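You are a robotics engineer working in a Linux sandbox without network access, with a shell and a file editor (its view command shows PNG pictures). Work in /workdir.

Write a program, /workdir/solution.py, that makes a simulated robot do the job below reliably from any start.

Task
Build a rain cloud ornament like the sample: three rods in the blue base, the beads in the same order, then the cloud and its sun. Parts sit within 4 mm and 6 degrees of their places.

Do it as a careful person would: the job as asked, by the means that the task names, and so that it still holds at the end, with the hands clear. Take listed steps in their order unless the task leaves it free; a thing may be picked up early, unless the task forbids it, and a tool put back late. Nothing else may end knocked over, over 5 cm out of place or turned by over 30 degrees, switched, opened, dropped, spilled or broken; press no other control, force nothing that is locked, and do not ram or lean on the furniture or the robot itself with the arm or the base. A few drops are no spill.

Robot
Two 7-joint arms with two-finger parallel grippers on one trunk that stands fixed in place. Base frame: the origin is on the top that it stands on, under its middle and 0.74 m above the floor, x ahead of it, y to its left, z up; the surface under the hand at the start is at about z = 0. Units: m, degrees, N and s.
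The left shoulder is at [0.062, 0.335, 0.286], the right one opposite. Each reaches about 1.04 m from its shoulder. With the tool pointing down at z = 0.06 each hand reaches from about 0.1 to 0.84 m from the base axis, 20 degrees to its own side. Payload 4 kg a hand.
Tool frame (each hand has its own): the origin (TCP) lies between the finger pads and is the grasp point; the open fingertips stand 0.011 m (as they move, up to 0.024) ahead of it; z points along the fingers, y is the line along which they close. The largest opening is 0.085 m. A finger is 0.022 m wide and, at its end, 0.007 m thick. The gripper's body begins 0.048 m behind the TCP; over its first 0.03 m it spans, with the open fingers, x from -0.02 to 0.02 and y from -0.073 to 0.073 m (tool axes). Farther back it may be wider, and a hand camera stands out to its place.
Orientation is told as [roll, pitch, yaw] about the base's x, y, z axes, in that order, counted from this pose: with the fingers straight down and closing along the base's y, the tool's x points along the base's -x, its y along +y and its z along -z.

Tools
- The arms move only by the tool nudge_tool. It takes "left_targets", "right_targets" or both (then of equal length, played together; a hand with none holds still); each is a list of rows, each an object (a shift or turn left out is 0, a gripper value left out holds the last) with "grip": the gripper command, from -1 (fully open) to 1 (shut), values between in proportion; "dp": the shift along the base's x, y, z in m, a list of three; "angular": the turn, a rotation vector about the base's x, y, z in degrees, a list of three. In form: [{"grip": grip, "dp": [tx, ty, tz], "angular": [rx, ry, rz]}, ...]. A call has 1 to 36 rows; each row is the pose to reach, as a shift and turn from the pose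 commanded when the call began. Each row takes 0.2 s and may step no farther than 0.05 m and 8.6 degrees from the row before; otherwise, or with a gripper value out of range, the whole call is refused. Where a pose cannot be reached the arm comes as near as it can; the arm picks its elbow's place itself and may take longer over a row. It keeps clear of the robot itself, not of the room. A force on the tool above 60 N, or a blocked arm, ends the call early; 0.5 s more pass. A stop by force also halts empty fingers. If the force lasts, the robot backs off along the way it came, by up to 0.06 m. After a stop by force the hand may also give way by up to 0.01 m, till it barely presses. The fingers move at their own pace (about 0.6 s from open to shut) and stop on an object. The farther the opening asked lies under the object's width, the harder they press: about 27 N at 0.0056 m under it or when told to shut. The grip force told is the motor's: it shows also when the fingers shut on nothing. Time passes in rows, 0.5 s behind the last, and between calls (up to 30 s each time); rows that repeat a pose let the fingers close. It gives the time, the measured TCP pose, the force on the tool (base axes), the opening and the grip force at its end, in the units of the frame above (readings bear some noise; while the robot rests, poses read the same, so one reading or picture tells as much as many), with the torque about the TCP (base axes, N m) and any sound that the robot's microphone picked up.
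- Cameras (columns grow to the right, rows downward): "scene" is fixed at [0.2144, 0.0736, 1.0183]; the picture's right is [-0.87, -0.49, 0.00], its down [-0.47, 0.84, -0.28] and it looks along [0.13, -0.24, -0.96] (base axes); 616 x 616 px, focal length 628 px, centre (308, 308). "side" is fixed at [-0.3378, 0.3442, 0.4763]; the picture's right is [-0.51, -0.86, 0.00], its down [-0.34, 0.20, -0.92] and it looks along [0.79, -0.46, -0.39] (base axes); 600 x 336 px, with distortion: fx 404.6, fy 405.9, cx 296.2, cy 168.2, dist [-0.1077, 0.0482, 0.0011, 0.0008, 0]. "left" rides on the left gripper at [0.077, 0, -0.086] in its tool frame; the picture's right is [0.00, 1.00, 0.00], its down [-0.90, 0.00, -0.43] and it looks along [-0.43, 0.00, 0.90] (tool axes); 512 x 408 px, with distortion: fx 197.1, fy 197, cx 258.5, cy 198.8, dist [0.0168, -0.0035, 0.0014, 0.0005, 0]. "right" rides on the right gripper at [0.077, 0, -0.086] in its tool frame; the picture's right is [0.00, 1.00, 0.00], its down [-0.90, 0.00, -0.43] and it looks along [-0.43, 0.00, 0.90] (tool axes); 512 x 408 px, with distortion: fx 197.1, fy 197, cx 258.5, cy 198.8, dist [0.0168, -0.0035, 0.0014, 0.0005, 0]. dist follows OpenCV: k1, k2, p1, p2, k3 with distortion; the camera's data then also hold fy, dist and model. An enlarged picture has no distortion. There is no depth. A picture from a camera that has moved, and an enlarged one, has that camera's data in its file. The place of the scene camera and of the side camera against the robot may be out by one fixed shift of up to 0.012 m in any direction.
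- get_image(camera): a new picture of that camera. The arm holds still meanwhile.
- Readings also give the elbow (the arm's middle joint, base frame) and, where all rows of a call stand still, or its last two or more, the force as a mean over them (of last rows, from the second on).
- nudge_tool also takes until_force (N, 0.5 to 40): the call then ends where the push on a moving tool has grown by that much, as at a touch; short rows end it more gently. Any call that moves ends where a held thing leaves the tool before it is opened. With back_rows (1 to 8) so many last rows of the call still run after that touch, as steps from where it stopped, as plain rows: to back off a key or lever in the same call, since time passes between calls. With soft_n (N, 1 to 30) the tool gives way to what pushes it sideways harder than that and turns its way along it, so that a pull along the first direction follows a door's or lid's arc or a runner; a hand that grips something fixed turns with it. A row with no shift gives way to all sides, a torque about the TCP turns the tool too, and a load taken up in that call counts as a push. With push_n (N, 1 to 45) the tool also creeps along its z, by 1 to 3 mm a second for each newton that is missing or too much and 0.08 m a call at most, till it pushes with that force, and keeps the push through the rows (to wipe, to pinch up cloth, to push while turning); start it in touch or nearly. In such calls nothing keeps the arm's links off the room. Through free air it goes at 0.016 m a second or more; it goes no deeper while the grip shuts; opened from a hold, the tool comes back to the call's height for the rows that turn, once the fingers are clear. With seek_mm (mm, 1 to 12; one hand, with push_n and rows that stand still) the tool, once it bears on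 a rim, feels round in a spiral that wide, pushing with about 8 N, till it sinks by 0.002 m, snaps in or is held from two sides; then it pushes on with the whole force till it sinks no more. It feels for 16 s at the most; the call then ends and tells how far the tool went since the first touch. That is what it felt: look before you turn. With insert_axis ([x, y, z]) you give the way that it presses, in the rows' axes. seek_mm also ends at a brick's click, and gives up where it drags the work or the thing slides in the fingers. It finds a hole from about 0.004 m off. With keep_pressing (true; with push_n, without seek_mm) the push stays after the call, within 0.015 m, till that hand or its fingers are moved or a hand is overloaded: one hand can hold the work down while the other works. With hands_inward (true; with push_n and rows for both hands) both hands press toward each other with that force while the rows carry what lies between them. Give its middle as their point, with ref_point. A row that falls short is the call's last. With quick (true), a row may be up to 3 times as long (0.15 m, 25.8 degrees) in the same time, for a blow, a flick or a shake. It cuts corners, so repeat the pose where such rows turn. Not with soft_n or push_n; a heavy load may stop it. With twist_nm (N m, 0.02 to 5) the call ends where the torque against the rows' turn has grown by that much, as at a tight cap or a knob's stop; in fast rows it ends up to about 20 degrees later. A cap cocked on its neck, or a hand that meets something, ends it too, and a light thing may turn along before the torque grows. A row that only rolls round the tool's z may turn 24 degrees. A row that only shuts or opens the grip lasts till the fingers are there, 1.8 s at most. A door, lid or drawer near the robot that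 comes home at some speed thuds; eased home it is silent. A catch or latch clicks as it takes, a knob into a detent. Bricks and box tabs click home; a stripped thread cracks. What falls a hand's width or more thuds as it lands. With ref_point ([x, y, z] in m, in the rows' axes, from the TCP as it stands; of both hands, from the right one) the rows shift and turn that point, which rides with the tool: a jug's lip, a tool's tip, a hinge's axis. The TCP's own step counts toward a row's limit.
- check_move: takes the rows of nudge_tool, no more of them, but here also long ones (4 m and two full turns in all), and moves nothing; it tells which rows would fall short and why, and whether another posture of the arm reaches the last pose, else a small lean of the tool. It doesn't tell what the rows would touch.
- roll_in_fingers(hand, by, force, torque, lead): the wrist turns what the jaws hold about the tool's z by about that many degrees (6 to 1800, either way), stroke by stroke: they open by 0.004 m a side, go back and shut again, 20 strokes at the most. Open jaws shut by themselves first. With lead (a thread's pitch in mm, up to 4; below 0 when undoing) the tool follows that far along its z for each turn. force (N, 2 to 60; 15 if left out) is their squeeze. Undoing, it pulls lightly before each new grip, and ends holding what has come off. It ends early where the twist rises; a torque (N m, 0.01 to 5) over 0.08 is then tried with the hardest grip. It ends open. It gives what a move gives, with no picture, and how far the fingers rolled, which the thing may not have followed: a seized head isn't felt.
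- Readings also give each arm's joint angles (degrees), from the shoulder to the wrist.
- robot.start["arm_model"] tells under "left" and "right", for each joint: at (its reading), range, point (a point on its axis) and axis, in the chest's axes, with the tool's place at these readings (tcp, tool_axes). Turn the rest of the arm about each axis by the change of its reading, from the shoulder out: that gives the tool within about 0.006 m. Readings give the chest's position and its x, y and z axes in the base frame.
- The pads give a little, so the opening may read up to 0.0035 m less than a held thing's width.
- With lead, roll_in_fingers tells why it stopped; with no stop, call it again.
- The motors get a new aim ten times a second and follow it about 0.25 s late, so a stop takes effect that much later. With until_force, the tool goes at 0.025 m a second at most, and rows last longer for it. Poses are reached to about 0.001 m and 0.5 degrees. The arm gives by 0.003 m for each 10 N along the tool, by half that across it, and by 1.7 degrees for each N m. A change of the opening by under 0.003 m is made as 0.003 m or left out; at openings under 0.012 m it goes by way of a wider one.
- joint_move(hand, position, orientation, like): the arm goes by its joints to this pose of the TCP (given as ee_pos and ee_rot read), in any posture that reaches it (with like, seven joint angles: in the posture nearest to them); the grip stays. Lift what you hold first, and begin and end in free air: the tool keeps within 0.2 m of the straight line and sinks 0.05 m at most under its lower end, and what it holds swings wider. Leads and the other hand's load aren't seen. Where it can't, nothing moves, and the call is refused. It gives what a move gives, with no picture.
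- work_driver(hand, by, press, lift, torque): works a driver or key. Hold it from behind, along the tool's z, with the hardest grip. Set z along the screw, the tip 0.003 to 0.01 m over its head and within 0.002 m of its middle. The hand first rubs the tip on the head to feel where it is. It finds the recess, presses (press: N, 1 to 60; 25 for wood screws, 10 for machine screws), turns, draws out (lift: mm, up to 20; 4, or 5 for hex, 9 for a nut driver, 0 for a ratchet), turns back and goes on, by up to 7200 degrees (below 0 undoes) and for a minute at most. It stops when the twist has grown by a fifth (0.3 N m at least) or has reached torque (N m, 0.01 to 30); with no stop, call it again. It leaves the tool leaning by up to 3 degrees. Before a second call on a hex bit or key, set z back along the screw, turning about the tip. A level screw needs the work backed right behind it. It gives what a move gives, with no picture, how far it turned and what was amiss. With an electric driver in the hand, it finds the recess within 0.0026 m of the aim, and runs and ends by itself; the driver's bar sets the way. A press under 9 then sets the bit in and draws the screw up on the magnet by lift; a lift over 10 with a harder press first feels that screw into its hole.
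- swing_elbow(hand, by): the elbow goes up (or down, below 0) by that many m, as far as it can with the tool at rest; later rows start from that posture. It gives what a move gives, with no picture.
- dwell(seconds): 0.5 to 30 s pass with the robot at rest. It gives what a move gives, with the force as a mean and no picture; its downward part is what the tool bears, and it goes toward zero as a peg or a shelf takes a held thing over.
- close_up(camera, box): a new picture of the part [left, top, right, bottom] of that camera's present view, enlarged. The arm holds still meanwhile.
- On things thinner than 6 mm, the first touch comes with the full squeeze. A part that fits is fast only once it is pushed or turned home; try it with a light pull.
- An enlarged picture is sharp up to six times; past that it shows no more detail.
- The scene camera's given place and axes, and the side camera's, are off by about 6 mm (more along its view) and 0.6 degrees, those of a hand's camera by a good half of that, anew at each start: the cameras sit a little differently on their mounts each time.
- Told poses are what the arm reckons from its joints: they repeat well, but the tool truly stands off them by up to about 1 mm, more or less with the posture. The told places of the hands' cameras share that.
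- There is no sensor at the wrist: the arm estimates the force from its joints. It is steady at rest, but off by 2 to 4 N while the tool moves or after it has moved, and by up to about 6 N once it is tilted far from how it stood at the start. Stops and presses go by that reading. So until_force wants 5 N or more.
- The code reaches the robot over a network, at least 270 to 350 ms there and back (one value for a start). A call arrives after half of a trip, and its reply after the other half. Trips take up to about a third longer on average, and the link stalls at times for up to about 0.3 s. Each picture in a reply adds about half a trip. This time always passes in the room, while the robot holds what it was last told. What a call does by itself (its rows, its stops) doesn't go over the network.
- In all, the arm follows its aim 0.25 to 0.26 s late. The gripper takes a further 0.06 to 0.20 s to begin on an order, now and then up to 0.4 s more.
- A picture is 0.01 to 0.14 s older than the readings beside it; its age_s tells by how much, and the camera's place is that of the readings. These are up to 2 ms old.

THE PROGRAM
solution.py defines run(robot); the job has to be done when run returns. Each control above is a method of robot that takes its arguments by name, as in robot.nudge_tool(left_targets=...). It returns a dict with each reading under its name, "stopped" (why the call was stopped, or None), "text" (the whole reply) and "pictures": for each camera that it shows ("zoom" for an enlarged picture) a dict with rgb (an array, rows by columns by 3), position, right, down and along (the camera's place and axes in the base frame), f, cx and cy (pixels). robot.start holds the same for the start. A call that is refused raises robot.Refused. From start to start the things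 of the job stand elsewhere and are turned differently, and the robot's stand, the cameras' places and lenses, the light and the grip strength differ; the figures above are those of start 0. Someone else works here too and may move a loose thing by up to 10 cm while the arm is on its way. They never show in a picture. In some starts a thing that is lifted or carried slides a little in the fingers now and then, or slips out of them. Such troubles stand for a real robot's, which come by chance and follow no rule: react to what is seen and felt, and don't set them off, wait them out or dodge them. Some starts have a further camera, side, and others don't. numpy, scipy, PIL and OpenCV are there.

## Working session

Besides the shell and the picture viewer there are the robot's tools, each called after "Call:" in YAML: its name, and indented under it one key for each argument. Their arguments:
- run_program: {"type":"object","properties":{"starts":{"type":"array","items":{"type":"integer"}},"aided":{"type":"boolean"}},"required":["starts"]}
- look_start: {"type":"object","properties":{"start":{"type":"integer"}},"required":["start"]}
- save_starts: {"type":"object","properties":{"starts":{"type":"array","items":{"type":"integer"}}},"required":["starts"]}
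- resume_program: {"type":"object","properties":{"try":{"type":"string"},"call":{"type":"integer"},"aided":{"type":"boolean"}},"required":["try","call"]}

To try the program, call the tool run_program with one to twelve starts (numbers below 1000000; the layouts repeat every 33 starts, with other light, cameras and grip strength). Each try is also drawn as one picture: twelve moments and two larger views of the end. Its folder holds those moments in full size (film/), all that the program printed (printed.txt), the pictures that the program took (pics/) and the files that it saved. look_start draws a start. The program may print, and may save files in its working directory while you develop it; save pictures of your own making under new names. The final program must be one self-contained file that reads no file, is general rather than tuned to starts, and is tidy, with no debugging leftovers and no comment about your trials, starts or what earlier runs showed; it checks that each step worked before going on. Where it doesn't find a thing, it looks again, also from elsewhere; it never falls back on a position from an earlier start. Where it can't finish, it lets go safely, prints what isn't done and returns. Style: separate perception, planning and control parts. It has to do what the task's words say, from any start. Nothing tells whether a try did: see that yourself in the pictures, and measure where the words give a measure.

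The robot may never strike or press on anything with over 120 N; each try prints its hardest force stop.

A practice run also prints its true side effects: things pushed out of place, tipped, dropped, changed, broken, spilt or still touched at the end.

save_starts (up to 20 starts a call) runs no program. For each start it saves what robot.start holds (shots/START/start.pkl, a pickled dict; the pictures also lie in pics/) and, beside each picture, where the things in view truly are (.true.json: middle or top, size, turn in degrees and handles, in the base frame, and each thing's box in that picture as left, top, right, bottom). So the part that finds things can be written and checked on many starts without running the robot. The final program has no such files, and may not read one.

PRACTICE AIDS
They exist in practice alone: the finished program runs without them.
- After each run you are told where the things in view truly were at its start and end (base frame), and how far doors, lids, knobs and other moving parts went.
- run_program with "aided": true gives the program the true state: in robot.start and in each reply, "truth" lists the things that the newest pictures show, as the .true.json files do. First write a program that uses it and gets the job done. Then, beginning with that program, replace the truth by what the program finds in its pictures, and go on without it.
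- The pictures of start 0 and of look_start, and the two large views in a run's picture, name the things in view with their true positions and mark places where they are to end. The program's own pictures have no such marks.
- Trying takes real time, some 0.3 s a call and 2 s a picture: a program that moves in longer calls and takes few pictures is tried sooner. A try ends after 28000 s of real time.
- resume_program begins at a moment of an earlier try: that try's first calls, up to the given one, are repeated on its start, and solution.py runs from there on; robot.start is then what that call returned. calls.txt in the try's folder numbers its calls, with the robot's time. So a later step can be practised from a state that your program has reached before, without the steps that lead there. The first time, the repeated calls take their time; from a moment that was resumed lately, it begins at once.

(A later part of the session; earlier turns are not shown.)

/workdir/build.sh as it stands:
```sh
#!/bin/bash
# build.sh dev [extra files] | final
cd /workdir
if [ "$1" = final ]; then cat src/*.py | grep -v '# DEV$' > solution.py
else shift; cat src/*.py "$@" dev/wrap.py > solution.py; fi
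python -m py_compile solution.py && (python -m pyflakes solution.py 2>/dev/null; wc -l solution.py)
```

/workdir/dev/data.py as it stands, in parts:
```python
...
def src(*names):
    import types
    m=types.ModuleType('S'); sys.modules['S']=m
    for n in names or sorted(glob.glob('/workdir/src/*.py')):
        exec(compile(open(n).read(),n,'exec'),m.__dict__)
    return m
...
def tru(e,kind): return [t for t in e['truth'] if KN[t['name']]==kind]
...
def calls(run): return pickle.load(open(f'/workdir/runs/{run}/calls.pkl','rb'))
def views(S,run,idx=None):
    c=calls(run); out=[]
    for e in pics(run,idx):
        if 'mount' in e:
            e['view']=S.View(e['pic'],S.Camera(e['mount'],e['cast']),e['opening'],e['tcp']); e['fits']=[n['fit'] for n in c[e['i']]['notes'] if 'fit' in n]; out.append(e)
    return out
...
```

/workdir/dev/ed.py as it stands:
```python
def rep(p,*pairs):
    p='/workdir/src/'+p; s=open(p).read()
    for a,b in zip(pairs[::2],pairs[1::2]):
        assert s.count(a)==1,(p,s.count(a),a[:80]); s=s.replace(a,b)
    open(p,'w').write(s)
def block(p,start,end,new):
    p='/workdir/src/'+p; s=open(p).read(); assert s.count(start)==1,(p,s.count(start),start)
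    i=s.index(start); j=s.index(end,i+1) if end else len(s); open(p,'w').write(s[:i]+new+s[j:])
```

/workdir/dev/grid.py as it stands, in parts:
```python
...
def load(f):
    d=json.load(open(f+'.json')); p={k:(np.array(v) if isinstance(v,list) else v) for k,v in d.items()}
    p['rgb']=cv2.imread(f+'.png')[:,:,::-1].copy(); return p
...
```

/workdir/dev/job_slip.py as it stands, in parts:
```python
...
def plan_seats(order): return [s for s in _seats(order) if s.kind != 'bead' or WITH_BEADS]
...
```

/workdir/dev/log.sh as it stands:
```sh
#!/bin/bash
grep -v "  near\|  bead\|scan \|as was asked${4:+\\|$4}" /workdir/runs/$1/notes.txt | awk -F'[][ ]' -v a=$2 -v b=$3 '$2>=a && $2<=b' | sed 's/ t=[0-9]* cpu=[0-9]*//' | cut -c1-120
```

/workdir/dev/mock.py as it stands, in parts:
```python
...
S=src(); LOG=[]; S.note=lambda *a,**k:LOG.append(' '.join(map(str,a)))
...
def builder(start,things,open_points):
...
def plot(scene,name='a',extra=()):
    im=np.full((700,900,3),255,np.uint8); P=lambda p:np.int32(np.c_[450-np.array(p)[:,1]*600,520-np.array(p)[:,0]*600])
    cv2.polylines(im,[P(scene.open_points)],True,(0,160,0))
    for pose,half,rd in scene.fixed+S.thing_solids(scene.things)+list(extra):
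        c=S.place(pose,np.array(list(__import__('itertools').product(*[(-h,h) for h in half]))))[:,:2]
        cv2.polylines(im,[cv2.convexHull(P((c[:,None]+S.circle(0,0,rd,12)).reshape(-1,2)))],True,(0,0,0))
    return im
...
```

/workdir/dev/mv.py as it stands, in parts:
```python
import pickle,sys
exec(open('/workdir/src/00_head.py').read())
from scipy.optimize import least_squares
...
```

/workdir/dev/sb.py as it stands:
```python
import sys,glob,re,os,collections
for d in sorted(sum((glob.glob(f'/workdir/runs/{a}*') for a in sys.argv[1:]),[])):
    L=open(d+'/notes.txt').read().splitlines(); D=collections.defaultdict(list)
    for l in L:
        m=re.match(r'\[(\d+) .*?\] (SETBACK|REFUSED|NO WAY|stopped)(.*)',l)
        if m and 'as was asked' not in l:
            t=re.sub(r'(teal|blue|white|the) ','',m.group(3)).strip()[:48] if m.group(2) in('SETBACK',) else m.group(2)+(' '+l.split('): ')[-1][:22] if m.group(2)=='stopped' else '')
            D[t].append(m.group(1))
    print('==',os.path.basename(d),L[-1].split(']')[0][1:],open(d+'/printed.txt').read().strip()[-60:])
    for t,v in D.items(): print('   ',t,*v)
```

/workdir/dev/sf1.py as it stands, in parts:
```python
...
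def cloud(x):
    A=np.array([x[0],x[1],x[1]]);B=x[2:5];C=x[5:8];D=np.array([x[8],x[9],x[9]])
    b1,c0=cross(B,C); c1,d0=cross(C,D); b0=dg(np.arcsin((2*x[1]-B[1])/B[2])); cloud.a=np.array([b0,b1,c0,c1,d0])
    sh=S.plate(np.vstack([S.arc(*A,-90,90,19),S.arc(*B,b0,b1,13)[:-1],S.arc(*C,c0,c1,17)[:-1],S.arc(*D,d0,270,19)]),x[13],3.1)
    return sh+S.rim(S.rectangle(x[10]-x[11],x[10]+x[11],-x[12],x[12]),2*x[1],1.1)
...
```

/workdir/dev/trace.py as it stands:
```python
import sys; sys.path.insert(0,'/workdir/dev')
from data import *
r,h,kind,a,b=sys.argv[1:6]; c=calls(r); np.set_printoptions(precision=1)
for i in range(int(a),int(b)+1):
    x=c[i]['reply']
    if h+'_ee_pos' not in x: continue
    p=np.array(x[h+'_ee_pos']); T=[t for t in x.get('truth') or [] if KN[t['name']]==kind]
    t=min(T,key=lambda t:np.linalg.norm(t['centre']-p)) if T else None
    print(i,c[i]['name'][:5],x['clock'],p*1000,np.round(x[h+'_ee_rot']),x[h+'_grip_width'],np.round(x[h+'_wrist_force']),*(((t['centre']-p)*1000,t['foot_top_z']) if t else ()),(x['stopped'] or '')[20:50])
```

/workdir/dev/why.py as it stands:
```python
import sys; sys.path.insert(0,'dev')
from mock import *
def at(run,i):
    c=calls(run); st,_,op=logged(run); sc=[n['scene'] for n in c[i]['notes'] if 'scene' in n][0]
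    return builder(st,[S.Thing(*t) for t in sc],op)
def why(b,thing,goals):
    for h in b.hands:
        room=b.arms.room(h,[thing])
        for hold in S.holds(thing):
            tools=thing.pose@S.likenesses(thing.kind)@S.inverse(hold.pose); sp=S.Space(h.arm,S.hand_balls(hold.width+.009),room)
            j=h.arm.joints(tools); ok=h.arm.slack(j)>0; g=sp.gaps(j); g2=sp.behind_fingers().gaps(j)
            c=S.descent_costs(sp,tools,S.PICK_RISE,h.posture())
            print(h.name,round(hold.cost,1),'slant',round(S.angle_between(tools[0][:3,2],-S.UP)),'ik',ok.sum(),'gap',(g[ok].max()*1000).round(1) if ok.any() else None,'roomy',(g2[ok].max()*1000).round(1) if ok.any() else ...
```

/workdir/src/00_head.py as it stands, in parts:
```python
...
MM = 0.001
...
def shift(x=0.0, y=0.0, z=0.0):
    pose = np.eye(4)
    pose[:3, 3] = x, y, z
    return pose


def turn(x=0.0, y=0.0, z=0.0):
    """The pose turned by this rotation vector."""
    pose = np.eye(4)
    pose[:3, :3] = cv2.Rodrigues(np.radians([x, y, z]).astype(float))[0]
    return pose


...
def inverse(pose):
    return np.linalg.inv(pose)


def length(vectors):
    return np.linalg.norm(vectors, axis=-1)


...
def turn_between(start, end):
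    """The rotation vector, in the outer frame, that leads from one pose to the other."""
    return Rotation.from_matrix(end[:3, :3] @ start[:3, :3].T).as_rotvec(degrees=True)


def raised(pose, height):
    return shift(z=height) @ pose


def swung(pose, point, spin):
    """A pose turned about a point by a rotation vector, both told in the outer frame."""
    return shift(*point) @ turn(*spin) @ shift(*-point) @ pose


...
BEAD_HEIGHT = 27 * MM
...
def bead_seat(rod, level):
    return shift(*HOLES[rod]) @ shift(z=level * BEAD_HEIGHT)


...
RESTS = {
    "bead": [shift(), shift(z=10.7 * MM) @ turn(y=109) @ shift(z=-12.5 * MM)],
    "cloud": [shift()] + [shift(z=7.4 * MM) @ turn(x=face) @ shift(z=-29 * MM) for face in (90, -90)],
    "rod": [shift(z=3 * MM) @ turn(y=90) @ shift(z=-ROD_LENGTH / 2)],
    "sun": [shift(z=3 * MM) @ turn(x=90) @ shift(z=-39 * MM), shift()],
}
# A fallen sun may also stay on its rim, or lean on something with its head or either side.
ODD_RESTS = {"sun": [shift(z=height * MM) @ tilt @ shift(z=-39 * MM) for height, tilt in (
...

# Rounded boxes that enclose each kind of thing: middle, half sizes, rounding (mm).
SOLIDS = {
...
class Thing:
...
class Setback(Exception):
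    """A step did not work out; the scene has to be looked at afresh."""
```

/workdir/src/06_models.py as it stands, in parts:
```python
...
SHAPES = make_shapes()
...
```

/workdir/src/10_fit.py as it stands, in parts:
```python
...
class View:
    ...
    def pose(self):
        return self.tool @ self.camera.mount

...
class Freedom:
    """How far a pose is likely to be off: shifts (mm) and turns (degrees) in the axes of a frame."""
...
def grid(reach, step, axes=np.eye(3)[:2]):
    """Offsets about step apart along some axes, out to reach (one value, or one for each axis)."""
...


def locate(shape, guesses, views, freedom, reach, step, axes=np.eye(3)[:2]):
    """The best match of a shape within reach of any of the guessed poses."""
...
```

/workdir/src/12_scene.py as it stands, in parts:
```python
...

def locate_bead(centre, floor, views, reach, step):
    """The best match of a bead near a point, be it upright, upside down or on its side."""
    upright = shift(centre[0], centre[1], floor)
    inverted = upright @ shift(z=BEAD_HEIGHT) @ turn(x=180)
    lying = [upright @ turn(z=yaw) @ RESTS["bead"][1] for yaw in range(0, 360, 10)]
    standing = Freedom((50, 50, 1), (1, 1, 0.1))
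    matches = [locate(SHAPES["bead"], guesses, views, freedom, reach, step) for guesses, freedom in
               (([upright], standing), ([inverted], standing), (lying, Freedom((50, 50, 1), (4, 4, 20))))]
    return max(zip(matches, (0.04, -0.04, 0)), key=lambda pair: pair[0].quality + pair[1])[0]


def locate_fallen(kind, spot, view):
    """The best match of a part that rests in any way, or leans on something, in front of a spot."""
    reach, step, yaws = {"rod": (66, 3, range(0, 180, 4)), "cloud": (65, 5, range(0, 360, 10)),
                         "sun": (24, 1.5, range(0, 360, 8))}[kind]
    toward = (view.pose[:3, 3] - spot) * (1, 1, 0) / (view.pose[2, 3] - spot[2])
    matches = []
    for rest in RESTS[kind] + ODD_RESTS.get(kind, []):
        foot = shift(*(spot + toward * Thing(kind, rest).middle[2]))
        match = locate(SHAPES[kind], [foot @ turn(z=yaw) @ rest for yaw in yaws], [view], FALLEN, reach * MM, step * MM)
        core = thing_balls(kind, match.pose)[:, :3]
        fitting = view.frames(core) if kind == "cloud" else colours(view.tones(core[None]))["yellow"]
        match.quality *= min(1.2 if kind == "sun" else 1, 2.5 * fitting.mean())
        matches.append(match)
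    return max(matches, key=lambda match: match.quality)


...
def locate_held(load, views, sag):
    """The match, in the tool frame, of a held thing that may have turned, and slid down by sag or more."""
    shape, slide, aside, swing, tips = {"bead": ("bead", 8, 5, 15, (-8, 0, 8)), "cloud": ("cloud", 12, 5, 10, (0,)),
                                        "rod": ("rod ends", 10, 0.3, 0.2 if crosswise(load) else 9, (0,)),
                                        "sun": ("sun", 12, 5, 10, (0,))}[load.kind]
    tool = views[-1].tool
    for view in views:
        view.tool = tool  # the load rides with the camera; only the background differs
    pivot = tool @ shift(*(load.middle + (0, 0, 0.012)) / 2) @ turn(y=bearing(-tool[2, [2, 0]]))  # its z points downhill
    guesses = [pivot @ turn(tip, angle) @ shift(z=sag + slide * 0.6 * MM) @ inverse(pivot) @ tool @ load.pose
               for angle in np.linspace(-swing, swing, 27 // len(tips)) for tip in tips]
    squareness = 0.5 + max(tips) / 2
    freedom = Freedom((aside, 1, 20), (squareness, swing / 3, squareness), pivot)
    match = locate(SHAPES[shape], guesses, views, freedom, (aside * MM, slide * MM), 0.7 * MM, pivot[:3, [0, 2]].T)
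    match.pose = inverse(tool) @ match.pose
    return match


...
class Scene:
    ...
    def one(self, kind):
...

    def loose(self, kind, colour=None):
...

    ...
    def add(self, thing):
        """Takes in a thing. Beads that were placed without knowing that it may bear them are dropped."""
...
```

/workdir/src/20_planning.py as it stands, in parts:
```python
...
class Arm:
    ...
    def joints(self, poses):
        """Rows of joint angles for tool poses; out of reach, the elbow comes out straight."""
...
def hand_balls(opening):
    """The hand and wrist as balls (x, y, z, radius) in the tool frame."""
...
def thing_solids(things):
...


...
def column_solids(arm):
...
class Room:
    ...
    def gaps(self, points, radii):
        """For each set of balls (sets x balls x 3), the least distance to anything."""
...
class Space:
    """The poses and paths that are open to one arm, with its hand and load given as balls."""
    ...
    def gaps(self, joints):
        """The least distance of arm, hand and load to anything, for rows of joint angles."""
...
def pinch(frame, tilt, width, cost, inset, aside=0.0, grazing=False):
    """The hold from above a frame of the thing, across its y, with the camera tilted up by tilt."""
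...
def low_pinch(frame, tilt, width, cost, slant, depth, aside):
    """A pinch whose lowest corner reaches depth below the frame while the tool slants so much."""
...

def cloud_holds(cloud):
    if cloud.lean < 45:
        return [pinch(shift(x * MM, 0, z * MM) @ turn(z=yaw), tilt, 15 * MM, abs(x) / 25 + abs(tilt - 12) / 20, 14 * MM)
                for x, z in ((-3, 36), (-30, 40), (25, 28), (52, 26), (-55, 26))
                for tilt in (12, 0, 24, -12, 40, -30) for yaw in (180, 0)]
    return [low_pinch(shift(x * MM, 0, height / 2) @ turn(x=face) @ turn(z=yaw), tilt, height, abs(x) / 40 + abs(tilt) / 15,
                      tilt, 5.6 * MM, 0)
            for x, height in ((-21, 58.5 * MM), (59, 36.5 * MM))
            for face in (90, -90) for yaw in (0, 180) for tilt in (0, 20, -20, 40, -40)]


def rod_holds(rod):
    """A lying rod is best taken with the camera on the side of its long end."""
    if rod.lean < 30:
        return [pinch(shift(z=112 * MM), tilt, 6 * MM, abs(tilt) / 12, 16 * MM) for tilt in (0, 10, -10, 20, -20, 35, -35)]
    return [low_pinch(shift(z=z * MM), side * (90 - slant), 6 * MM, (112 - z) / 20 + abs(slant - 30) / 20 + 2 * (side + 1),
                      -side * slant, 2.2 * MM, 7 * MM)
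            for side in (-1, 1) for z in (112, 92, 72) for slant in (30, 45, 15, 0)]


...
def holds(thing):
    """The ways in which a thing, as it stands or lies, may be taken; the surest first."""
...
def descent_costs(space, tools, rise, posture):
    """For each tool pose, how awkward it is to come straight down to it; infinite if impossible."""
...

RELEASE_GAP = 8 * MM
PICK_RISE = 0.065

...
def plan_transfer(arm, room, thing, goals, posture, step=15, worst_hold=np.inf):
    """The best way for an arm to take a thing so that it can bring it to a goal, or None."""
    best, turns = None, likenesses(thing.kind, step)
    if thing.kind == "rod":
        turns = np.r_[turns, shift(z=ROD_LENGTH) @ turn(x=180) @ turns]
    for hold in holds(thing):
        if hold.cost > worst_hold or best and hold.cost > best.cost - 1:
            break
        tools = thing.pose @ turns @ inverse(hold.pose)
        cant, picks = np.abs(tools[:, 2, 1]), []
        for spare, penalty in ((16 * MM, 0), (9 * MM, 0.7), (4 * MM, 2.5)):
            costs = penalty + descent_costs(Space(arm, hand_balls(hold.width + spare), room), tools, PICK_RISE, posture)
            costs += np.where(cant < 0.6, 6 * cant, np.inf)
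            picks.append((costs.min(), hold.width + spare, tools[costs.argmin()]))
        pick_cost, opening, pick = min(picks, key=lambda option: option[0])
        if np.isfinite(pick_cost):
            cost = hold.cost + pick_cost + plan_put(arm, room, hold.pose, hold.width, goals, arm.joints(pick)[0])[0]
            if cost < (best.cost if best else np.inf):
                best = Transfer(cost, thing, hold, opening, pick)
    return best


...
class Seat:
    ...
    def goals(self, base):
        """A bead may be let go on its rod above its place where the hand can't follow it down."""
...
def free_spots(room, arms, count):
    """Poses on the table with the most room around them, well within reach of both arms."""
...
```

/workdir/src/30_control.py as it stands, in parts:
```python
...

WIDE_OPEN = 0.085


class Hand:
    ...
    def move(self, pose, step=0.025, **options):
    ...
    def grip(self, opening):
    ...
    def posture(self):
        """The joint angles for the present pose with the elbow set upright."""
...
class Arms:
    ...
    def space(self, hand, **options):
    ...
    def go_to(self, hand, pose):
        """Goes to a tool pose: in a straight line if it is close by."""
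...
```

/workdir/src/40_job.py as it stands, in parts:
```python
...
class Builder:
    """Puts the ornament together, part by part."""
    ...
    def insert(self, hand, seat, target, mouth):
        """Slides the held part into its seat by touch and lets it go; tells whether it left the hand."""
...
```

View /workdir/view/a.png

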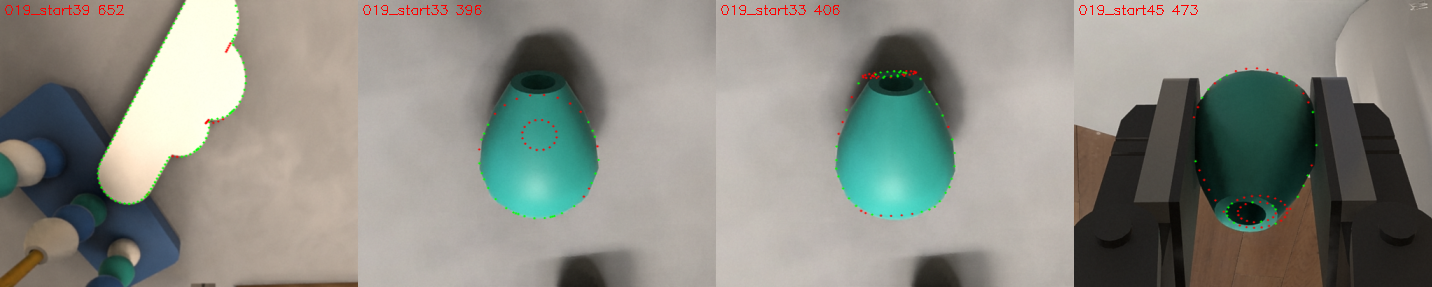

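```bash
cd /workdir && for r in 35 42 44; do dev/log.sh 019_start$r 459 640 'measure base\|seated\|mouth' | grep -i "cloud\|grip 0.0[35]" | sed -n '/DROP/,$p' | cut -c1-90; done; cat > /tmp/w4.py <<'E'
import sys; sys.path.insert(0,'dev')
from why import *
c=calls('019_start39')
n=[n for x in c[:665] for n in x['notes'] if 'things' in n][-1]
b=builder(c[0]['reply'],[S.Thing(*t) for t in n['things']],n['open'])
cl=b.scene.loose('cloud')[0]; goals=S.plan_seats([['']*3]*3)[-2].goals(b.scene.one('base').pose)
cv2.imwrite('view/a.png',plot(b.scene,extra=S.column_solids(b.hands[0].arm)+S.column_solids(b.hands[1].arm)))
for h in b.hands:
    room=b.arms.room(h,[cl])
    for hold in S.holds(cl):
        t=cl.pose@S.inverse(hold.pose); sp=S.Space(h.arm,S.hand_balls(hold.width+.008),room); g=goals[0].poses[0]@S.inverse(hold.pose)
        if t[2,2]<-.3 and hold.width>.05: print(h.name,round(hold.cost,1),'pick',S.descent_costs(sp,t[None],S.PICK_RISE,h.posture()),'put',h.arm.joints(g)[0].round(),(sp.gaps(h.arm.joints(g))*1000).round(1))
E
python /tmp/w4.py
```

```text
[459] SETBACK DEV DROP cloud
[473]   large cloud 0.84 0.92 1.0
[473] PLAN cloud left 2.0 slant 12 open 0.031 [ 341.6 -229.7   16. ]
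[477] measure cloud 0.87 167 [0.5 0.5 0.6] z -1.4 lean 0
[489] held cloud 0.78 155 [-0.1 -0.  -0.4] [ 0.1 -0.5  0. ] w 0.0143
[495] insert cloud lift 0 depth 16.7 short -0.7 False
[553] grip 0.0369 [ 1.   0.5 -0.6]
[510] SETBACK DEV DROP cloud
[519]   large cloud 0.86 0.9 1.0
[519] PLAN cloud left 1.7 slant 12 open 0.031 [ 280.2 -166.5   16.7]
[526] measure cloud 0.85 169 [ 0.6  0.2 -0.1] z -1.4 lean 0
[533] held cloud 0.81 158 [-0.5 -0.  -0.4] [ 0.2 -0.7 -0. ] w 0.0145
[539] insert cloud lift 0 depth 17.0 short -1.0 False
[523] SETBACK DEV DROP cloud
[542]   fallen cloud 0.79 0.76 352 [ 232.5 -412.8   43.1] 0.9
[542] PLAN cloud left 1.7 slant 11 open 0.031 [ 232.5 -412.8   43.1]
[547] measure cloud 0.76 169 [ 0.1 -0.4 -1. ] z 24.1 lean 1
[553] held cloud 0.88 156 [-2.2 -0.   5.5] [-0.   1.2  0. ] w 0.0145
[559] insert cloud lift 0 depth 17.0 short -1.0 False
left 0.5 pick [0.39] put [-11.  65.   0. 108. -63.  93.  84.] [-131.3]
left 0.5 pick [inf] put [-11.  65.   0. 108. -63.  93. -96.] [-131.3]
left 1.9 pick [1.75] put [-18.  66.   0. 127. -77.  87. 102.] [-147.4]
left 1.9 pick [1.27] put [ -4.  69.   0.  88. -53. 105.  71.] [-172.]
left 1.9 pick [inf] put [  -4.   69.    0.   88.  -53.  105. -109.] [-172.]
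left 1.9 pick [4.11] put [-18.  66.   0. 127. -77.  87. -78.] [-147.4]
left 3.2 pick [inf] put [-21.  76.   0. 145. -93.  93. 130.] [-177.6]
left 3.2 pick [inf] put [  4.  75.  -0.  67. -46. 119.  64.] [-175.3]
left 3.2 pick [inf] put [   4.   75.   -0.   67.  -46.  119. -116.] [-175.3]
left 3.2 pick [inf] put [-21.  76.   0. 145. -93.  93. -50.] [-177.6]
right 0.5 pick [3.9] put [ 61.  99.   0.   0.  57. 164. -34.] [-13.3]
right 0.5 pick [3.86] put [ 61.  99.   0.   0.  57. 164. 146.] [-13.3]
right 1.9 pick [1.82] put [ 68.  99.   0.   0.  72. 152. -20.] [-7.5]
right 1.9 pick [1.7] put [ 53.  99.   0.   0.   6. 171. -84.] [-33.5]
right 1.9 pick [inf] put [ 53.  99.   0.   0.   6. 171.  96.] [-33.5]
right 1.9 pick [2.26] put [ 68.  99.   0.   0.  72. 152. 160.] [-7.5]
right 3.2 pick [6.86] put [ 75. 100.   0.   0.  78. 140. -16.] [-6.6]
right 3.2 pick [inf] put [  46.   99.    0.    0.  -53.  166. -142.] [-42.]
right 3.2 pick [inf] put [ 46.  99.   0.   0. -53. 166.  38.] [-42.]
right 3.2 pick [inf] put [ 75. 100.   0.   0.  78. 140. 164.] [-6.6]
```

```bash
cd /workdir && python - <<'E'
import sys; sys.path.insert(0,'dev')
from ed import *
block('20_planning.py','def cloud_holds','def rod_holds','''def cloud_holds(cloud):
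    """A lying cloud is taken across its height, or across both its bumps, which lets it be stood up."""
    if cloud.lean < 45:
        return [pinch(shift(x * MM, 0, z * MM) @ turn(z=yaw), tilt, 15 * MM, abs(x) / 25 + abs(tilt - 12) / 20, 14 * MM)
                for x, z in ((-3, 36), (-30, 40), (25, 28), (52, 26), (-55, 26))
                for tilt in (12, 0, 24, -12, 40, -30) for yaw in (180, 0)]
    heights = [low_pinch(shift(x * MM, 0, height / 2) @ turn(x=face) @ turn(z=yaw), tilt, height,
                         abs(x) / 40 + abs(tilt) / 15, tilt, 5.6 * MM, 0)
               for x, height in ((-21, 58.5 * MM), (59, 36.5 * MM))
               for face in (90, -90) for yaw in (0, 180) for tilt in (0, 20, -20, 40, -40)]
    bumps = [low_pinch(shift(-14 * MM, 0, 49 * MM) @ turn(z=face), side * (90 - slant), 78 * MM,
                       2 + slant / 10 + (1 - side) / 2, slant, 5.6 * MM, 0)
             for face in (90, -90) for side in (1, -1) for slant in (0, 12, 22)]
    return heights + bumps


''')
rep('20_planning.py','''            costs = penalty + descent_costs(Space(arm, hand_balls(hold.width + spare), room), tools, PICK_RISE, posture)
''','''            opening = min(hold.width + spare, WIDE_OPEN)
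            costs = penalty + descent_costs(Space(arm, hand_balls(opening), room), tools, PICK_RISE, posture)
''','(costs.min(), hold.width + spare, tools','(costs.min(), opening, tools','''RELEASE_GAP = 8 * MM
''','''WIDE_OPEN = 85 * MM
RELEASE_GAP = 8 * MM
''')
rep('30_control.py','''WIDE_OPEN = 0.085

''','')
rep('00_head.py','''"bead": [shift(), shift(z=10.7 * MM) @ turn(y=109) @ shift(z=-12.5 * MM)],''','''"bead": [shift(), shift(z=10.4 * MM) @ turn(y=111) @ shift(z=-12.5 * MM)],''')
block('00_head.py','# A fallen sun may','# Rounded boxes','''# A bead may also stay on its belly, and a sun on its rim or leaning on something with its head or either side.
ODD_RESTS = {
    "bead": [shift(z=12 * MM) @ turn(y=97) @ shift(z=-12.5 * MM)],
    "sun": [shift(z=height * MM) @ tilt @ shift(z=-39 * MM) for height, tilt in (
        (19, turn(y=71)), (22, turn(x=50)), (10, turn(y=30) @ turn(x=90)), (10, turn(y=-30) @ turn(x=90)))],
}

''')
block('12_scene.py','def locate_bead','def locate_fallen','''def locate_bead(centre, floor, views, reach, step):
    """The best match of a bead near a point, be it upright, upside down or on its side."""
    upright = shift(centre[0], centre[1], floor)
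    standing, lying = Freedom((50, 50, 1), (1, 1, 0.1)), Freedom((50, 50, 1), (4, 4, 20))
    ways = [([upright], standing, 0.04), ([upright @ shift(z=BEAD_HEIGHT) @ turn(x=180)], standing, -0.04)]
    ways += [([upright @ turn(z=yaw) @ rest for yaw in range(0, 360, 10)], lying, 0)
             for rest in RESTS["bead"][1:] + ODD_RESTS["bead"]]
    matches = [(locate(SHAPES["bead"], guesses, views, freedom, reach, step), odds) for guesses, freedom, odds in ways]
    return max(matches, key=lambda pair: pair[0].quality + pair[1])[0]


''')
rep('12_scene.py','''    match.pose = inverse(tool) @ match.pose
''','''    if load.kind == "bead" and match.quality < 0.7:  # it can also roll between the pads
        guesses = [swung(match.pose, pivot[:3, 3], spin) for spin in grid(8, 8, pivot[:3, :2].T)]
        match = max(match, locate(SHAPES[shape], guesses, views, freedom, 3 * MM, 0.7 * MM, pivot[:3, :3].T),
                    key=lambda found: found.quality)
    match.pose = inverse(tool) @ match.pose
''')
E
cat > dev/t_held.py <<'E'
import sys,re; sys.path.insert(0,'/workdir/dev')
from data import *
S=src(); items=[]
for d in sorted(sum((glob.glob(f'/workdir/runs/{a}*') for a in sys.argv[1:]),[])):
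    r=os.path.basename(d); c=calls(r)
    for l in open(d+'/notes.txt'):
        m=re.match(r'\[(\d+) .*held \w+ bead ([\d.]+)',l)
        if m and .25<float(m.group(2))<.7:
            i=int(m.group(1)); e=views(S,r,[i])[0]; p=e['prior']; k=S.locate_held(S.Thing('bead',p),[e['view']],0)
            print(r,i,m.group(2),round(k.quality,2),(k.pose-p)[:3,3]*1000,S.turn_between(p,k.pose))
E
python dev/t_held.py 016 018 019; cat > /tmp/t.py <<'E'
import sys,re; sys.path.insert(0,'/workdir/dev')
from data import *
S=src(); out=[]
for d in sorted(glob.glob('/workdir/runs/019*')):
    r=os.path.basename(d)
    for l in open(d+'/notes.txt'):
        m=re.match(r'\[(\d+) .*measure \w+ bead ([\d.]+) .* lean (\d+)',l)
        if m and int(m.group(3))>30:
            e=views(S,r,[int(m.group(1))])[0]; p=S.Thing('bead',e['fit'][1]).middle; t=min(tru(e,'bead'),key=lambda t:S.length(t['centre']-p))['centre']
            k=S.locate_bead(t,min((0,.012,.025,.03),key=lambda f:abs(t[2]-.01-f)),[e['view']],.009,.001); out.append(f"{m.group(2)}/{m.group(3)}>{k.quality:.2f}/{S.Thing('bead',k.pose).lean:.0f}")
print(*out)
E
python /tmp/t.py
```

```text
016_start16 399 0.68 0.67 [0.08 0.04 0.56] [-1.16 -4.04  0.2 ]
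016_start32 420 0.65 0.64 [-1.86  0.03  2.68] [ -0.86 -10.78   0.04]
018_start27 268 0.69 0.7 [-1.79 -0.24  0.92] [-0.78 -1.11 -3.96]
019_start33 375 0.69 0.7 [ 0.11  0.04 -0.02] [ 2.26  0.25 -1.07]
019_start35 372 0.59 0.62 [-0.94  0.27  1.45] [-0.02 -4.78  1.76]
019_start35 411 0.65 0.67 [-0.52 -0.04 -0.58] [-1.83  0.96  0.09]
019_start35 413 0.67 0.67 [ 0.1   0.01 -0.15] [-3.13  0.09 -0.65]
019_start35 436 0.66 0.66 [-0.36 -0.17  1.2 ] [-1.23 -3.57 -0.84]
019_start39 608 0.67 0.71 [-0.94 -0.07 -0.09] [-3.33 -0.47 -0.35]
019_start42 483 0.63 0.63 [0.26 0.1  1.33] [ 0.67 -9.28  0.79]
019_start42 485 0.64 0.65 [-0.05 -0.08  0.03] [ 0.36  0.16 -0.08]
019_start44 287 0.47 0.9 [-2.3  -2.8  -0.25] [ 1.9   5.57 13.67]
019_start44 463 0.69 0.73 [-1.58  0.02  1.06] [ 3.93 -0.07  0.32]
019_start44 498 0.66 0.66 [-0.91 -0.06  1.54] [-0.49 -6.31 -0.4 ]
019_start45 473 0.37 0.79 [ 0.07  0.62 -2.04] [-5.32  1.37 -1.41]
0.79/110>0.78/110 0.8/97>0.81/97 0.86/97>0.86/97 0.83/110>0.83/110 0.83/97>0.83/97 0.47/114>0.87/97 0.5/116>0.86/97 0.49/115>0.84/97 0.86/97>0.86/97 0.68/110>0.68/110 0.63/110>0.63/110 0.68/99>0.69/99 0.71/112>0.76/116 0.82/112>0.82/112 0.72/106>0.72/106 0.72/110>0.72/110 0.83/97>0.84/97 0.69/98>0.80/96 0.74/111>0.74/111 0.8/111>0.80/111 0.81/111>0.75/111 0.8/110>0.80/110 0.74/109>0.72/112 0.74/110>0.74/110 0.74/109>0.73/109 0.85/111>0.84/111 0.8/111>0.79/111 0.61/111>0.63/96 0.85/179>0.85/179 0.84/111>0.84/111 0.75/107>0.74/107 0.86/110>0.86/110 0.63/110>0.65/95 0.8/110>0.81/110 0.73/106>0.75/106 0.63/102>0.69/92 0.68/100>0.83/97 0.76/111>0.77/111 0.77/112>0.77/112 0.76/112>0.76/112 0.74/108>0.73/108 0.76/109>0.77/109 0.77/108>0.77/108 0.66/99>0.67/94 0.59/103>0.66/93 0.61/99>0.75/97 0.65/101>0.81/96 0.78/97>0.79/96 0.91/97>0.91/97 0.81/97>0.81/96
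```

```bash
cd /workdir && dev/log.sh 019_start45 660 830 'measure base\|seated\|mouth'; grep "scan \|  bead" runs/019_start45/notes.txt | awk -F'[][ ]' '$2>=398 && $2<=520' | sed 's/ t=[0-9]* cpu=[0-9]*//' | cut -c1-70 | paste - - | head -30; python dev/trace.py 019_start45 left bead 526 530
```

```text
[662] PLAN white bead left 10.9 slant 15 open 0.04186974976727979 [ 326.1 -156.4   10.4]
[667] measure white bead 0.65 74 [ 0.7  0.8 -0.9] z 11.9 lean 101
[667] PLAN white bead left 10.4 slant 15 open 0.04431026560478893 [ 326.9 -155.7    9.5]
[671] measure white bead 0.78 74 [ 0.1  0.7 -0.2] z 11.7 lean 97
[674] grip 0.0232 [-0.5 -0.8 -0.7]
[678] SETBACK DEV DROP white bead
[790] PLAN white bead left 4.6 slant 39 open 0.041 [421.2 115.8   9.7]
[794] measure white bead 0.91 77 [-1.6 -0.5 -0.7] z 12.3 lean 97
[794] PLAN white bead left 4.1 slant 31 open 0.041 [420.2 115.   10.8]
[797] measure white bead 0.81 76 [-0.4  0.2 -0.2] z 12.1 lean 97
[800] grip 0.0228 [ 0.4 -0.5 -0.3]
[802] REFUSED joint_move it found no way there; nothing moved
[804] held white bead 0.85 68 [-0.9 -0.  -1.5] [-2.   0.6  0.6] w 0.0228
[806] held white bead 0.84 67 [ 0.1  0.1 -0.1] [-2.2  0.1  0.8] w 0.0228
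[813] insert white bead lift 12 depth 97.6 short -1.6 True
[816] SETBACK no teal bead was found
[412]   bead white 0.76 [ 327.1 -156.8    9.7] 101	[413]   bead white 0.28 [ -65.4 -129.5   10.7] 104
[414]   bead blue 0.32 [ 177.  -256.    40.8] 109	[414] scan left missing ['bead'] 8
[418]   bead white 0.26 [ -58.6 -327.7   10.7] 107	[418] scan left missing ['bead'] 8
[422]   bead blue 0.28 [ 247.7 -249.2   40.8] 109	[422] scan right missing ['bead'] 8
[425] scan left missing ['bead'] 8	[428] scan left missing ['bead'] 8
[433]   bead white 0.49 [ 365.4 -357.5   51. ] 110	[433] scan right missing ['bead'] 8
[436] scan right missing ['bead'] 8	[440]   bead white 0.42 [ 369.1 -368.1   51.1] 101
[441]   bead white 0.41 [ 318.1 -460.5   51.4] 104	[441] scan right missing ['bead'] 8
[492] scan left missing ['bead'] 8	[496]   bead white 0.35 [ 334.5 -414.4   51.2] 109
[496]   bead white 0.3 [ 368.7 -356.4   51.4] 108	[496] scan left missing ['bead'] 8
[499] scan right missing ['bead'] 8	[504]   bead white 0.52 [ 366.  -357.6   51.4] 110
[504] scan right missing ['bead'] 8	[507] scan right missing ['bead'] 8
[511]   bead white 0.46 [ 369.8 -366.5   51.3] 101	[512]   bead white 0.41 [ 318.1 -460.4   51.4] 104
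[512] scan right missing ['bead'] 8	[515] scan left missing ['bead'] 8
[519]   bead white 0.23 [176.3 107.4  23.4] 105	[519] scan left missing ['bead'] 8
526 nudge 943.1 [401.  -24.5  91.3] [  0.   0. 135.] 0.0243 [-2.  0.  0.] [  0.   -0.5 -12.3] [0.066, 0.093] 
527 joint 945.8 [400.9 -24.5  90.9] [  0.   0. 135.] 0.0243 [-2.  0.  0.] [  0.1  -0.5 -11.9] [0.065, 0.093] 
528 joint 948.6 [401.3 -25.7 199.9] [  0.   0. 135.] 0.0243 [-2.  1. -1.] [ -0.3  -0.3 -11.9] [0.174, 0.202] 
529 joint 950.7 [357.5 -88.4 199.3] [  0.   0. 141.] 0.0 [-2. -1.  0.] [   5.5    9.4 -185.3] [0.0, 0.027]  the held thing left the tool;
530 nudge 952.1 [360.6 -86.2 220.4] [  0.   0. 141.] 0.0 [-3. -0. -3.] [   2.4    7.2 -206.4] [0.0, 0.027] 
```

```bash
cd /workdir && cat > dev/job_flat.py <<'E'


_done = set(); _line_up = Builder.line_up; _seats = plan_seats
def plan_seats(order): return [s for s in _seats(order) if s.kind in ('rod', 'cloud')]
def _slip(self, hand, seat):
    base = self.scene.one('base').pose
    if seat.kind == 'cloud' and not _done:
        _done.add(1); rng = np.random.default_rng(int(abs(base[0, 3]) * 1e6))
        for rod in range(3): self.scene.fixed += thing_solids([Thing('bead', base @ bead_seat(rod, k)) for k in range(3)])
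        spot = free_spots(self.scene.room(), [h.arm for h in self.hands], 1)[0]
        for _ in range(200):
            tool = spot @ turn(z=rng.uniform(0, 360)) @ shift(z=0.025) @ turn(x=rng.choice([-40, 40])) @ inverse(hand.load.pose)
            if np.isfinite(descent_costs(self.arms.space(hand), tool[None], 0.065, hand.posture())[0]): break
        self.arms.go_to(hand, tool); hand.grip(0.07); hand.move(raised(tool, 0.065))
        hand.grip(0.0); raise Setback(f'DEV DROP {seat}')
    return _line_up(self, hand, seat)
Builder.line_up = _slip
E
./build.sh dev dev/job_flat.py
```

```text
2240 solution.py
```

Call:
run_program:
  starts: [6,0,24,29]
  aided: true

```text
start 6: the program ran to its end; ended at 315 s after 179 calls; force stops 0; side effects: none; picture: runs/020_start6/film.png
truly, at the start (base frame, m): ornament base middle [0.364, 0.104, 0.015], turned 164.0 degrees; raindrop bead middle [-0.051, 0.066, 0.014], turned 40.0 degrees; raindrop bead middle [0.192, 0.145, 0.014], turned -178.0 degrees; raindrop bead middle [0.064, 0.185, 0.014], turned -168.0 degrees; raindrop bead middle [0.319, -0.06, 0.014], turned -44.0 degrees; raindrop bead middle [-0.028, 0.109, 0.014], turned -21.0 degrees; raindrop bead middle [0.164, -0.018, 0.014], turned 118.0 degrees; raindrop bead middle [0.425, -0.077, 0.014], turned -115.0 degrees; raindrop bead middle [0.177, 0.069, 0.026], turned 61.0 degrees; raindrop bead middle [0.218, -0.157, 0.014], turned 129.0 degrees; brass rod middle [0.411, -0.174, 0.076], turned -34.0 degrees; brass rod middle [0.448, -0.2, 0.076], turned -34.0 degrees; brass rod middle [0.485, -0.225, 0.076], turned -34.0 degrees; plywood cloud middle [0.294, -0.379, 0.029], turned -47.0 degrees; plywood sun middle [0.476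, -0.273, 0.039], turned -34.0 degrees; rod holder middle [0.428, -0.247, 0.02], turned -34.0 degrees
truly, at the end (base frame, m): ornament base middle [0.364, 0.104, 0.015], turned 164.0 degrees; raindrop bead middle [-0.051, 0.066, 0.014], turned 40.0 degrees; raindrop bead middle [0.192, 0.145, 0.014], turned -178.0 degrees; raindrop bead middle [0.064, 0.185, 0.014], turned -168.0 degrees; raindrop bead middle [0.319, -0.06, 0.014], turned -44.0 degrees; raindrop bead middle [-0.028, 0.109, 0.014], turned -21.0 degrees; raindrop bead middle [0.164, -0.018, 0.014], turned 118.0 degrees; raindrop bead middle [0.425, -0.077, 0.014], turned -115.0 degrees; raindrop bead middle [0.177, 0.069, 0.026], turned 61.0 degrees; raindrop bead middle [0.218, -0.157, 0.014], turned 129.0 degrees; brass rod middle [0.364, 0.104, 0.072], turned -16.0 degrees; brass rod middle [0.405, 0.093, 0.072], turned -17.0 degrees; brass rod middle [0.324, 0.116, 0.072], turned -16.0 degrees; plywood cloud middle [0.364, 0.105, 0.151], turned 164.0 degrees; plywood sun middle [0.476, -0.273, 0.039], turned -34.0 degrees; bead board middle [0.103, 0.088, 0.01], turned -45.0 degrees
The ornament is built.

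start 0: the program ran to its end; ended at 306 s after 170 calls; force stops 0; side effects: none; picture: runs/020_start0/film.png
truly, at the start (base frame, m): ornament base middle [0.492, -0.104, 0.015], turned 179.0 degrees; raindrop bead middle [0.311, 0.224, 0.014], turned -46.0 degrees; raindrop bead middle [0.472, 0.114, 0.014], turned -140.0 degrees; raindrop bead middle [0.331, -0.09, 0.014], turned -35.0 degrees; raindrop bead middle [0.334, -0.139, 0.014], turned -23.0 degrees; raindrop bead middle [0.337, -0.034, 0.014], turned -111.0 degrees; raindrop bead middle [0.472, -0.021, 0.014], turned 106.0 degrees; raindrop bead middle [0.245, 0.197, 0.014], turned 158.0 degrees; raindrop bead middle [0.189, -0.23, 0.014], turned 30.0 degrees; raindrop bead middle [0.441, 0.066, 0.014], turned 120.0 degrees; brass rod middle [0.396, -0.335, 0.076], turned -108.0 degrees; brass rod middle [0.382, -0.378, 0.076], turned -108.0 degrees; brass rod middle [0.368, -0.421, 0.076], turned -108.0 degrees; plywood cloud middle [0.343, -0.24, 0.029], turned -5.0 degrees; plywood sun middle [0.319, -0.426, 0.039], turned -108.0 degrees; sample ornament middle [0.537, -0.408, 0.121], turned -82.0 degrees
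truly, at the end (base frame, m): ornament base middle [0.492, -0.104, 0.015], turned 179.0 degrees; raindrop bead middle [0.311, 0.224, 0.014], turned -46.0 degrees; raindrop bead middle [0.472, 0.114, 0.014], turned -140.0 degrees; raindrop bead middle [0.331, -0.09, 0.014], turned -35.0 degrees; raindrop bead middle [0.334, -0.139, 0.014], turned -23.0 degrees; raindrop bead middle [0.337, -0.034, 0.014], turned -111.0 degrees; raindrop bead middle [0.472, -0.021, 0.014], turned 106.0 degrees; raindrop bead middle [0.245, 0.197, 0.014], turned 158.0 degrees; raindrop bead middle [0.189, -0.23, 0.014], turned 30.0 degrees; raindrop bead middle [0.441, 0.066, 0.014], turned 120.0 degrees; brass rod middle [0.492, -0.104, 0.072], turned -60.0 degrees; brass rod middle [0.534, -0.104, 0.072], turned -45.0 degrees; brass rod middle [0.45, -0.103, 0.072], turned -61.0 degrees; plywood cloud middle [0.492, -0.104, 0.151], turned 180.0 degrees; plywood sun middle [0.319, -0.426, 0.039], turned -108.0 degrees; rod holder middle [0.331, -0.372, 0.02], turned -108.0 degrees
The ornament is built.

start 24: the program ran to its end; ended at 310 s after 186 calls; force stops 0; side effects: none; picture: runs/020_start24/film.png
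truly, at the start (base frame, m): ornament base middle [0.361, -0.087, 0.015], turned 39.0 degrees; raindrop bead middle [0.259, 0.075, 0.014], turned 142.0 degrees; raindrop bead middle [0.129, 0.116, 0.014], turned -31.0 degrees; raindrop bead middle [0.19, 0.177, 0.014], turned -30.0 degrees; raindrop bead middle [0.252, -0.223, 0.014], turned -97.0 degrees; raindrop bead middle [0.339, -0.242, 0.014], turned -9.0 degrees; raindrop bead middle [0.236, -0.016, 0.026], turned -176.0 degrees; raindrop bead middle [0.432, -0.124, 0.014], turned 130.0 degrees; raindrop bead middle [0.411, -0.238, 0.014], turned 147.0 degrees; raindrop bead middle [0.34, -0.329, 0.014], turned 131.0 degrees; brass rod middle [0.509, -0.25, 0.076], turned -49.0 degrees; brass rod middle [0.538, -0.284, 0.076], turned -49.0 degrees; brass rod middle [0.568, -0.318, 0.076], turned -49.0 degrees; plywood cloud middle [0.612, -0.402, 0.029], turned -133.0 degrees; plywood sun middle [0.547, -0.362, 0.039], turned -49.0 degrees; sample ornament middle [0.661, -0.043, 0.121], turned -19.0 degrees
truly, at the end (base frame, m): ornament base middle [0.361, -0.087, 0.015], turned 39.0 degrees; raindrop bead middle [0.259, 0.075, 0.014], turned 142.0 degrees; raindrop bead middle [0.129, 0.116, 0.014], turned -31.0 degrees; raindrop bead middle [0.19, 0.177, 0.014], turned -30.0 degrees; raindrop bead middle [0.252, -0.223, 0.014], turned -97.0 degrees; raindrop bead middle [0.339, -0.242, 0.014], turned -9.0 degrees; raindrop bead middle [0.236, -0.016, 0.026], turned -176.0 degrees; raindrop bead middle [0.432, -0.124, 0.014], turned 130.0 degrees; raindrop bead middle [0.411, -0.238, 0.014], turned 147.0 degrees; raindrop bead middle [0.34, -0.329, 0.014], turned 131.0 degrees; brass rod middle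 [0.361, -0.087, 0.072], turned -6.0 degrees; brass rod middle [0.329, -0.114, 0.072], turned -5.0 degrees; brass rod middle [0.394, -0.06, 0.072], turned -6.0 degrees; plywood cloud middle [0.363, -0.087, 0.151], turned 40.0 degrees; plywood sun middle [0.547, -0.362, 0.039], turned -49.0 degrees; bead board middle [0.178, -0.035, 0.01], turned -40.0 degrees
The ornament is built.

start 29: the program ran to its end; ended at 308 s after 170 calls; force stops 0; side effects: none; picture: runs/020_start29/film.png
truly, at the start (base frame, m): ornament base middle [0.321, -0.078, 0.015], turned 79.0 degrees; raindrop bead middle [0.062, 0.083, 0.026], turned 40.0 degrees; raindrop bead middle [0.172, -0.046, 0.014], turned 150.0 degrees; raindrop bead middle [0.077, 0.221, 0.014], turned -62.0 degrees; raindrop bead middle [0.041, 0.168, 0.014], turned -64.0 degrees; raindrop bead middle [0.262, 0.04, 0.014], turned -73.0 degrees; raindrop bead middle [0.202, 0.034, 0.014], turned 114.0 degrees; raindrop bead middle [0.146, 0.102, 0.026], turned -148.0 degrees; raindrop bead middle [-0.025, 0.086, 0.014], turned 152.0 degrees; raindrop bead middle [0.219, 0.172, 0.014], turned 13.0 degrees; brass rod middle [0.47, -0.158, 0.076], turned -40.0 degrees; brass rod middle [0.504, -0.187, 0.076], turned -40.0 degrees; brass rod middle [0.538, -0.216, 0.076], turned -40.0 degrees; plywood cloud middle [0.201, -0.24, 0.029], turned -98.0 degrees; plywood sun middle [0.525, -0.263, 0.039], turned -40.0 degrees; rod holder middle [0.479, -0.231, 0.02], turned -40.0 degrees
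truly, at the end (base frame, m): ornament base middle [0.321, -0.078, 0.015], turned 79.0 degrees; raindrop bead middle [0.062, 0.083, 0.026], turned 40.0 degrees; raindrop bead middle [0.077, 0.221, 0.014], turned -62.0 degrees; raindrop bead middle [0.041, 0.168, 0.014], turned -64.0 degrees; raindrop bead middle [0.262, 0.04, 0.014], turned -73.0 degrees; raindrop bead middle [0.202, 0.034, 0.014], turned 114.0 degrees; raindrop bead middle [0.146, 0.102, 0.026], turned -148.0 degrees; raindrop bead middle [-0.025, 0.086, 0.014], turned 152.0 degrees; raindrop bead middle [0.219, 0.172, 0.014], turned 13.0 degrees; brass rod middle [0.321, -0.078, 0.072], turned -41.0 degrees; brass rod middle [0.313, -0.119, 0.072], turned -72.0 degrees; brass rod middle [0.329, -0.037, 0.072], turned 17.0 degrees; plywood cloud middle [0.321, -0.077, 0.151], turned 79.0 degrees; plywood sun middle [0.525, -0.263, 0.039], turned -40.0 degrees; sample ornament middle [0.488, 0.019, 0.121], turned -44.0 degrees; bead board middle [0.103, 0.088, 0.01], turned -45.0 degrees
The ornament is built.
```

```bash
cd /workdir && python dev/sb.py 020; for r in 6 0 24 29; do dev/log.sh 020_start$r 110 640 'measure base\|mouth' | sed -n '/DROP/,$p' | grep "PLAN\|grip\|held\|insert" | cut -c1-90; echo; done
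```

```text
== 020_start0 168 t=303 cpu=17 The ornament is built.
    DEV DROP cloud 132
== 020_start24 184 t=308 cpu=24 The ornament is built.
    DEV DROP cloud 138
== 020_start29 168 t=305 cpu=17 The ornament is built.
    DEV DROP cloud 134
== 020_start6 177 t=312 cpu=19 The ornament is built.
    DEV DROP cloud 143
[155] PLAN cloud left 1.9 slant 12 open 0.031 [254.9  11.1  16.4]
[161] grip 0.0144 [-0.7  0.2 -0.1]
[165] held cloud 0.74 157 [ 0.   0.  -0.3] [-0.  -0.5  0. ] w 0.0144
[171] insert cloud lift 0 depth 17.1 short -1.1 False

[143] PLAN cloud right 1.0 slant 12 open 0.031 [555.9  41.1  16.8]
[152] grip 0.0144 [ 0.2 -0.1  0.6]
[156] held cloud 0.75 147 [-0.5  0.1 -0.3] [-0.1 -0.1  0.2] w 0.0144
[162] insert cloud lift 0 depth 17.5 short -1.5 False

[155] PLAN cloud right 3.3 slant 0 open 0.07450000000000001 [360.9  96.4   7.5]
[164] grip 0.0576 [-0.4  0.7  0.4]
[170] held cloud 0.69 141 [-0.4 -0.1  0.3] [ 0.1 -0.   0.3] w 0.0576
[176] insert cloud lift 0 depth 16.3 short -0.3 False

[144] PLAN cloud right 3.1 slant 12 open 0.031 [332.4 122.2  16.4]
[151] grip 0.0144 [0.1 0.2 1. ]
[156] held cloud 0.82 134 [-0.1 -0.   0.4] [-0.   0.6  0.1] w 0.0144
[162] insert cloud lift 0 depth 17.5 short -1.5 False
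```

```bash
cd /workdir && python dev/resume.py 019_start39 632
```

```text
2244 solution.py
```

Call:
resume_program:
  try: "019_start39"
  call: 632
  aided: true

```text
start 39: the program ran to its end; ended at 1775 s after 108 calls; force stops 0; side effects: none; picture: runs/021_start39/film.png
truly, at the start (base frame, m): ornament base middle [0.364, 0.104, 0.015], turned 164.0 degrees; raindrop bead middle [-0.051, 0.066, 0.014], turned 40.0 degrees; raindrop bead middle [0.192, 0.145, 0.014], turned -178.0 degrees; raindrop bead middle [0.064, 0.185, 0.014], turned -168.0 degrees; raindrop bead middle [0.319, -0.06, 0.014], turned -44.0 degrees; raindrop bead middle [-0.028, 0.109, 0.014], turned -21.0 degrees; raindrop bead middle [0.164, -0.018, 0.014], turned 118.0 degrees; raindrop bead middle [0.425, -0.077, 0.014], turned -115.0 degrees; raindrop bead middle [0.177, 0.069, 0.026], turned 61.0 degrees; raindrop bead middle [0.218, -0.157, 0.014], turned 129.0 degrees; brass rod middle [0.411, -0.174, 0.076], turned -34.0 degrees; brass rod middle [0.448, -0.2, 0.076], turned -34.0 degrees; brass rod middle [0.485, -0.225, 0.076], turned -34.0 degrees; plywood cloud middle [0.294, -0.379, 0.029], turned -47.0 degrees; plywood sun middle [0.476, -0.273, 0.039], turned -34.0 degrees; sample ornament middle [0.589, -0.065, 0.121], turned -25.0 degrees
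truly, at the end (base frame, m): ornament base middle [0.364, 0.104, 0.015], turned 164.0 degrees; raindrop bead middle [0.405, 0.094, 0.044], turned -41.0 degrees; raindrop bead middle [0.324, 0.116, 0.044], turned -10.0 degrees; raindrop bead middle [0.405, 0.093, 0.098], turned -141.0 degrees; raindrop bead middle [0.364, 0.104, 0.044], turned 146.0 degrees; raindrop bead middle [0.364, 0.104, 0.071], turned -31.0 degrees; raindrop bead middle [0.405, 0.093, 0.071], turned 114.0 degrees; raindrop bead middle [0.365, 0.104, 0.098], turned -97.0 degrees; raindrop bead middle [0.323, 0.116, 0.071], turned 112.0 degrees; raindrop bead middle [0.323, 0.116, 0.098], turned 17.0 degrees; brass rod middle [0.364, 0.104, 0.072], turned -15.0 degrees; brass rod middle [0.405, 0.093, 0.072], turned -19.0 degrees; brass rod middle [0.323, 0.116, 0.072], turned -16.0 degrees; plywood cloud middle [0.359, 0.011, 0.023], turned 101.0 degrees; plywood sun middle [0.476, -0.273, 0.039], turned -34.0 degrees; bead board middle [0.103, 0.088, 0.01], turned -45.0 degrees
Not done: cloud (the cloud is out of the hands' reach)
```

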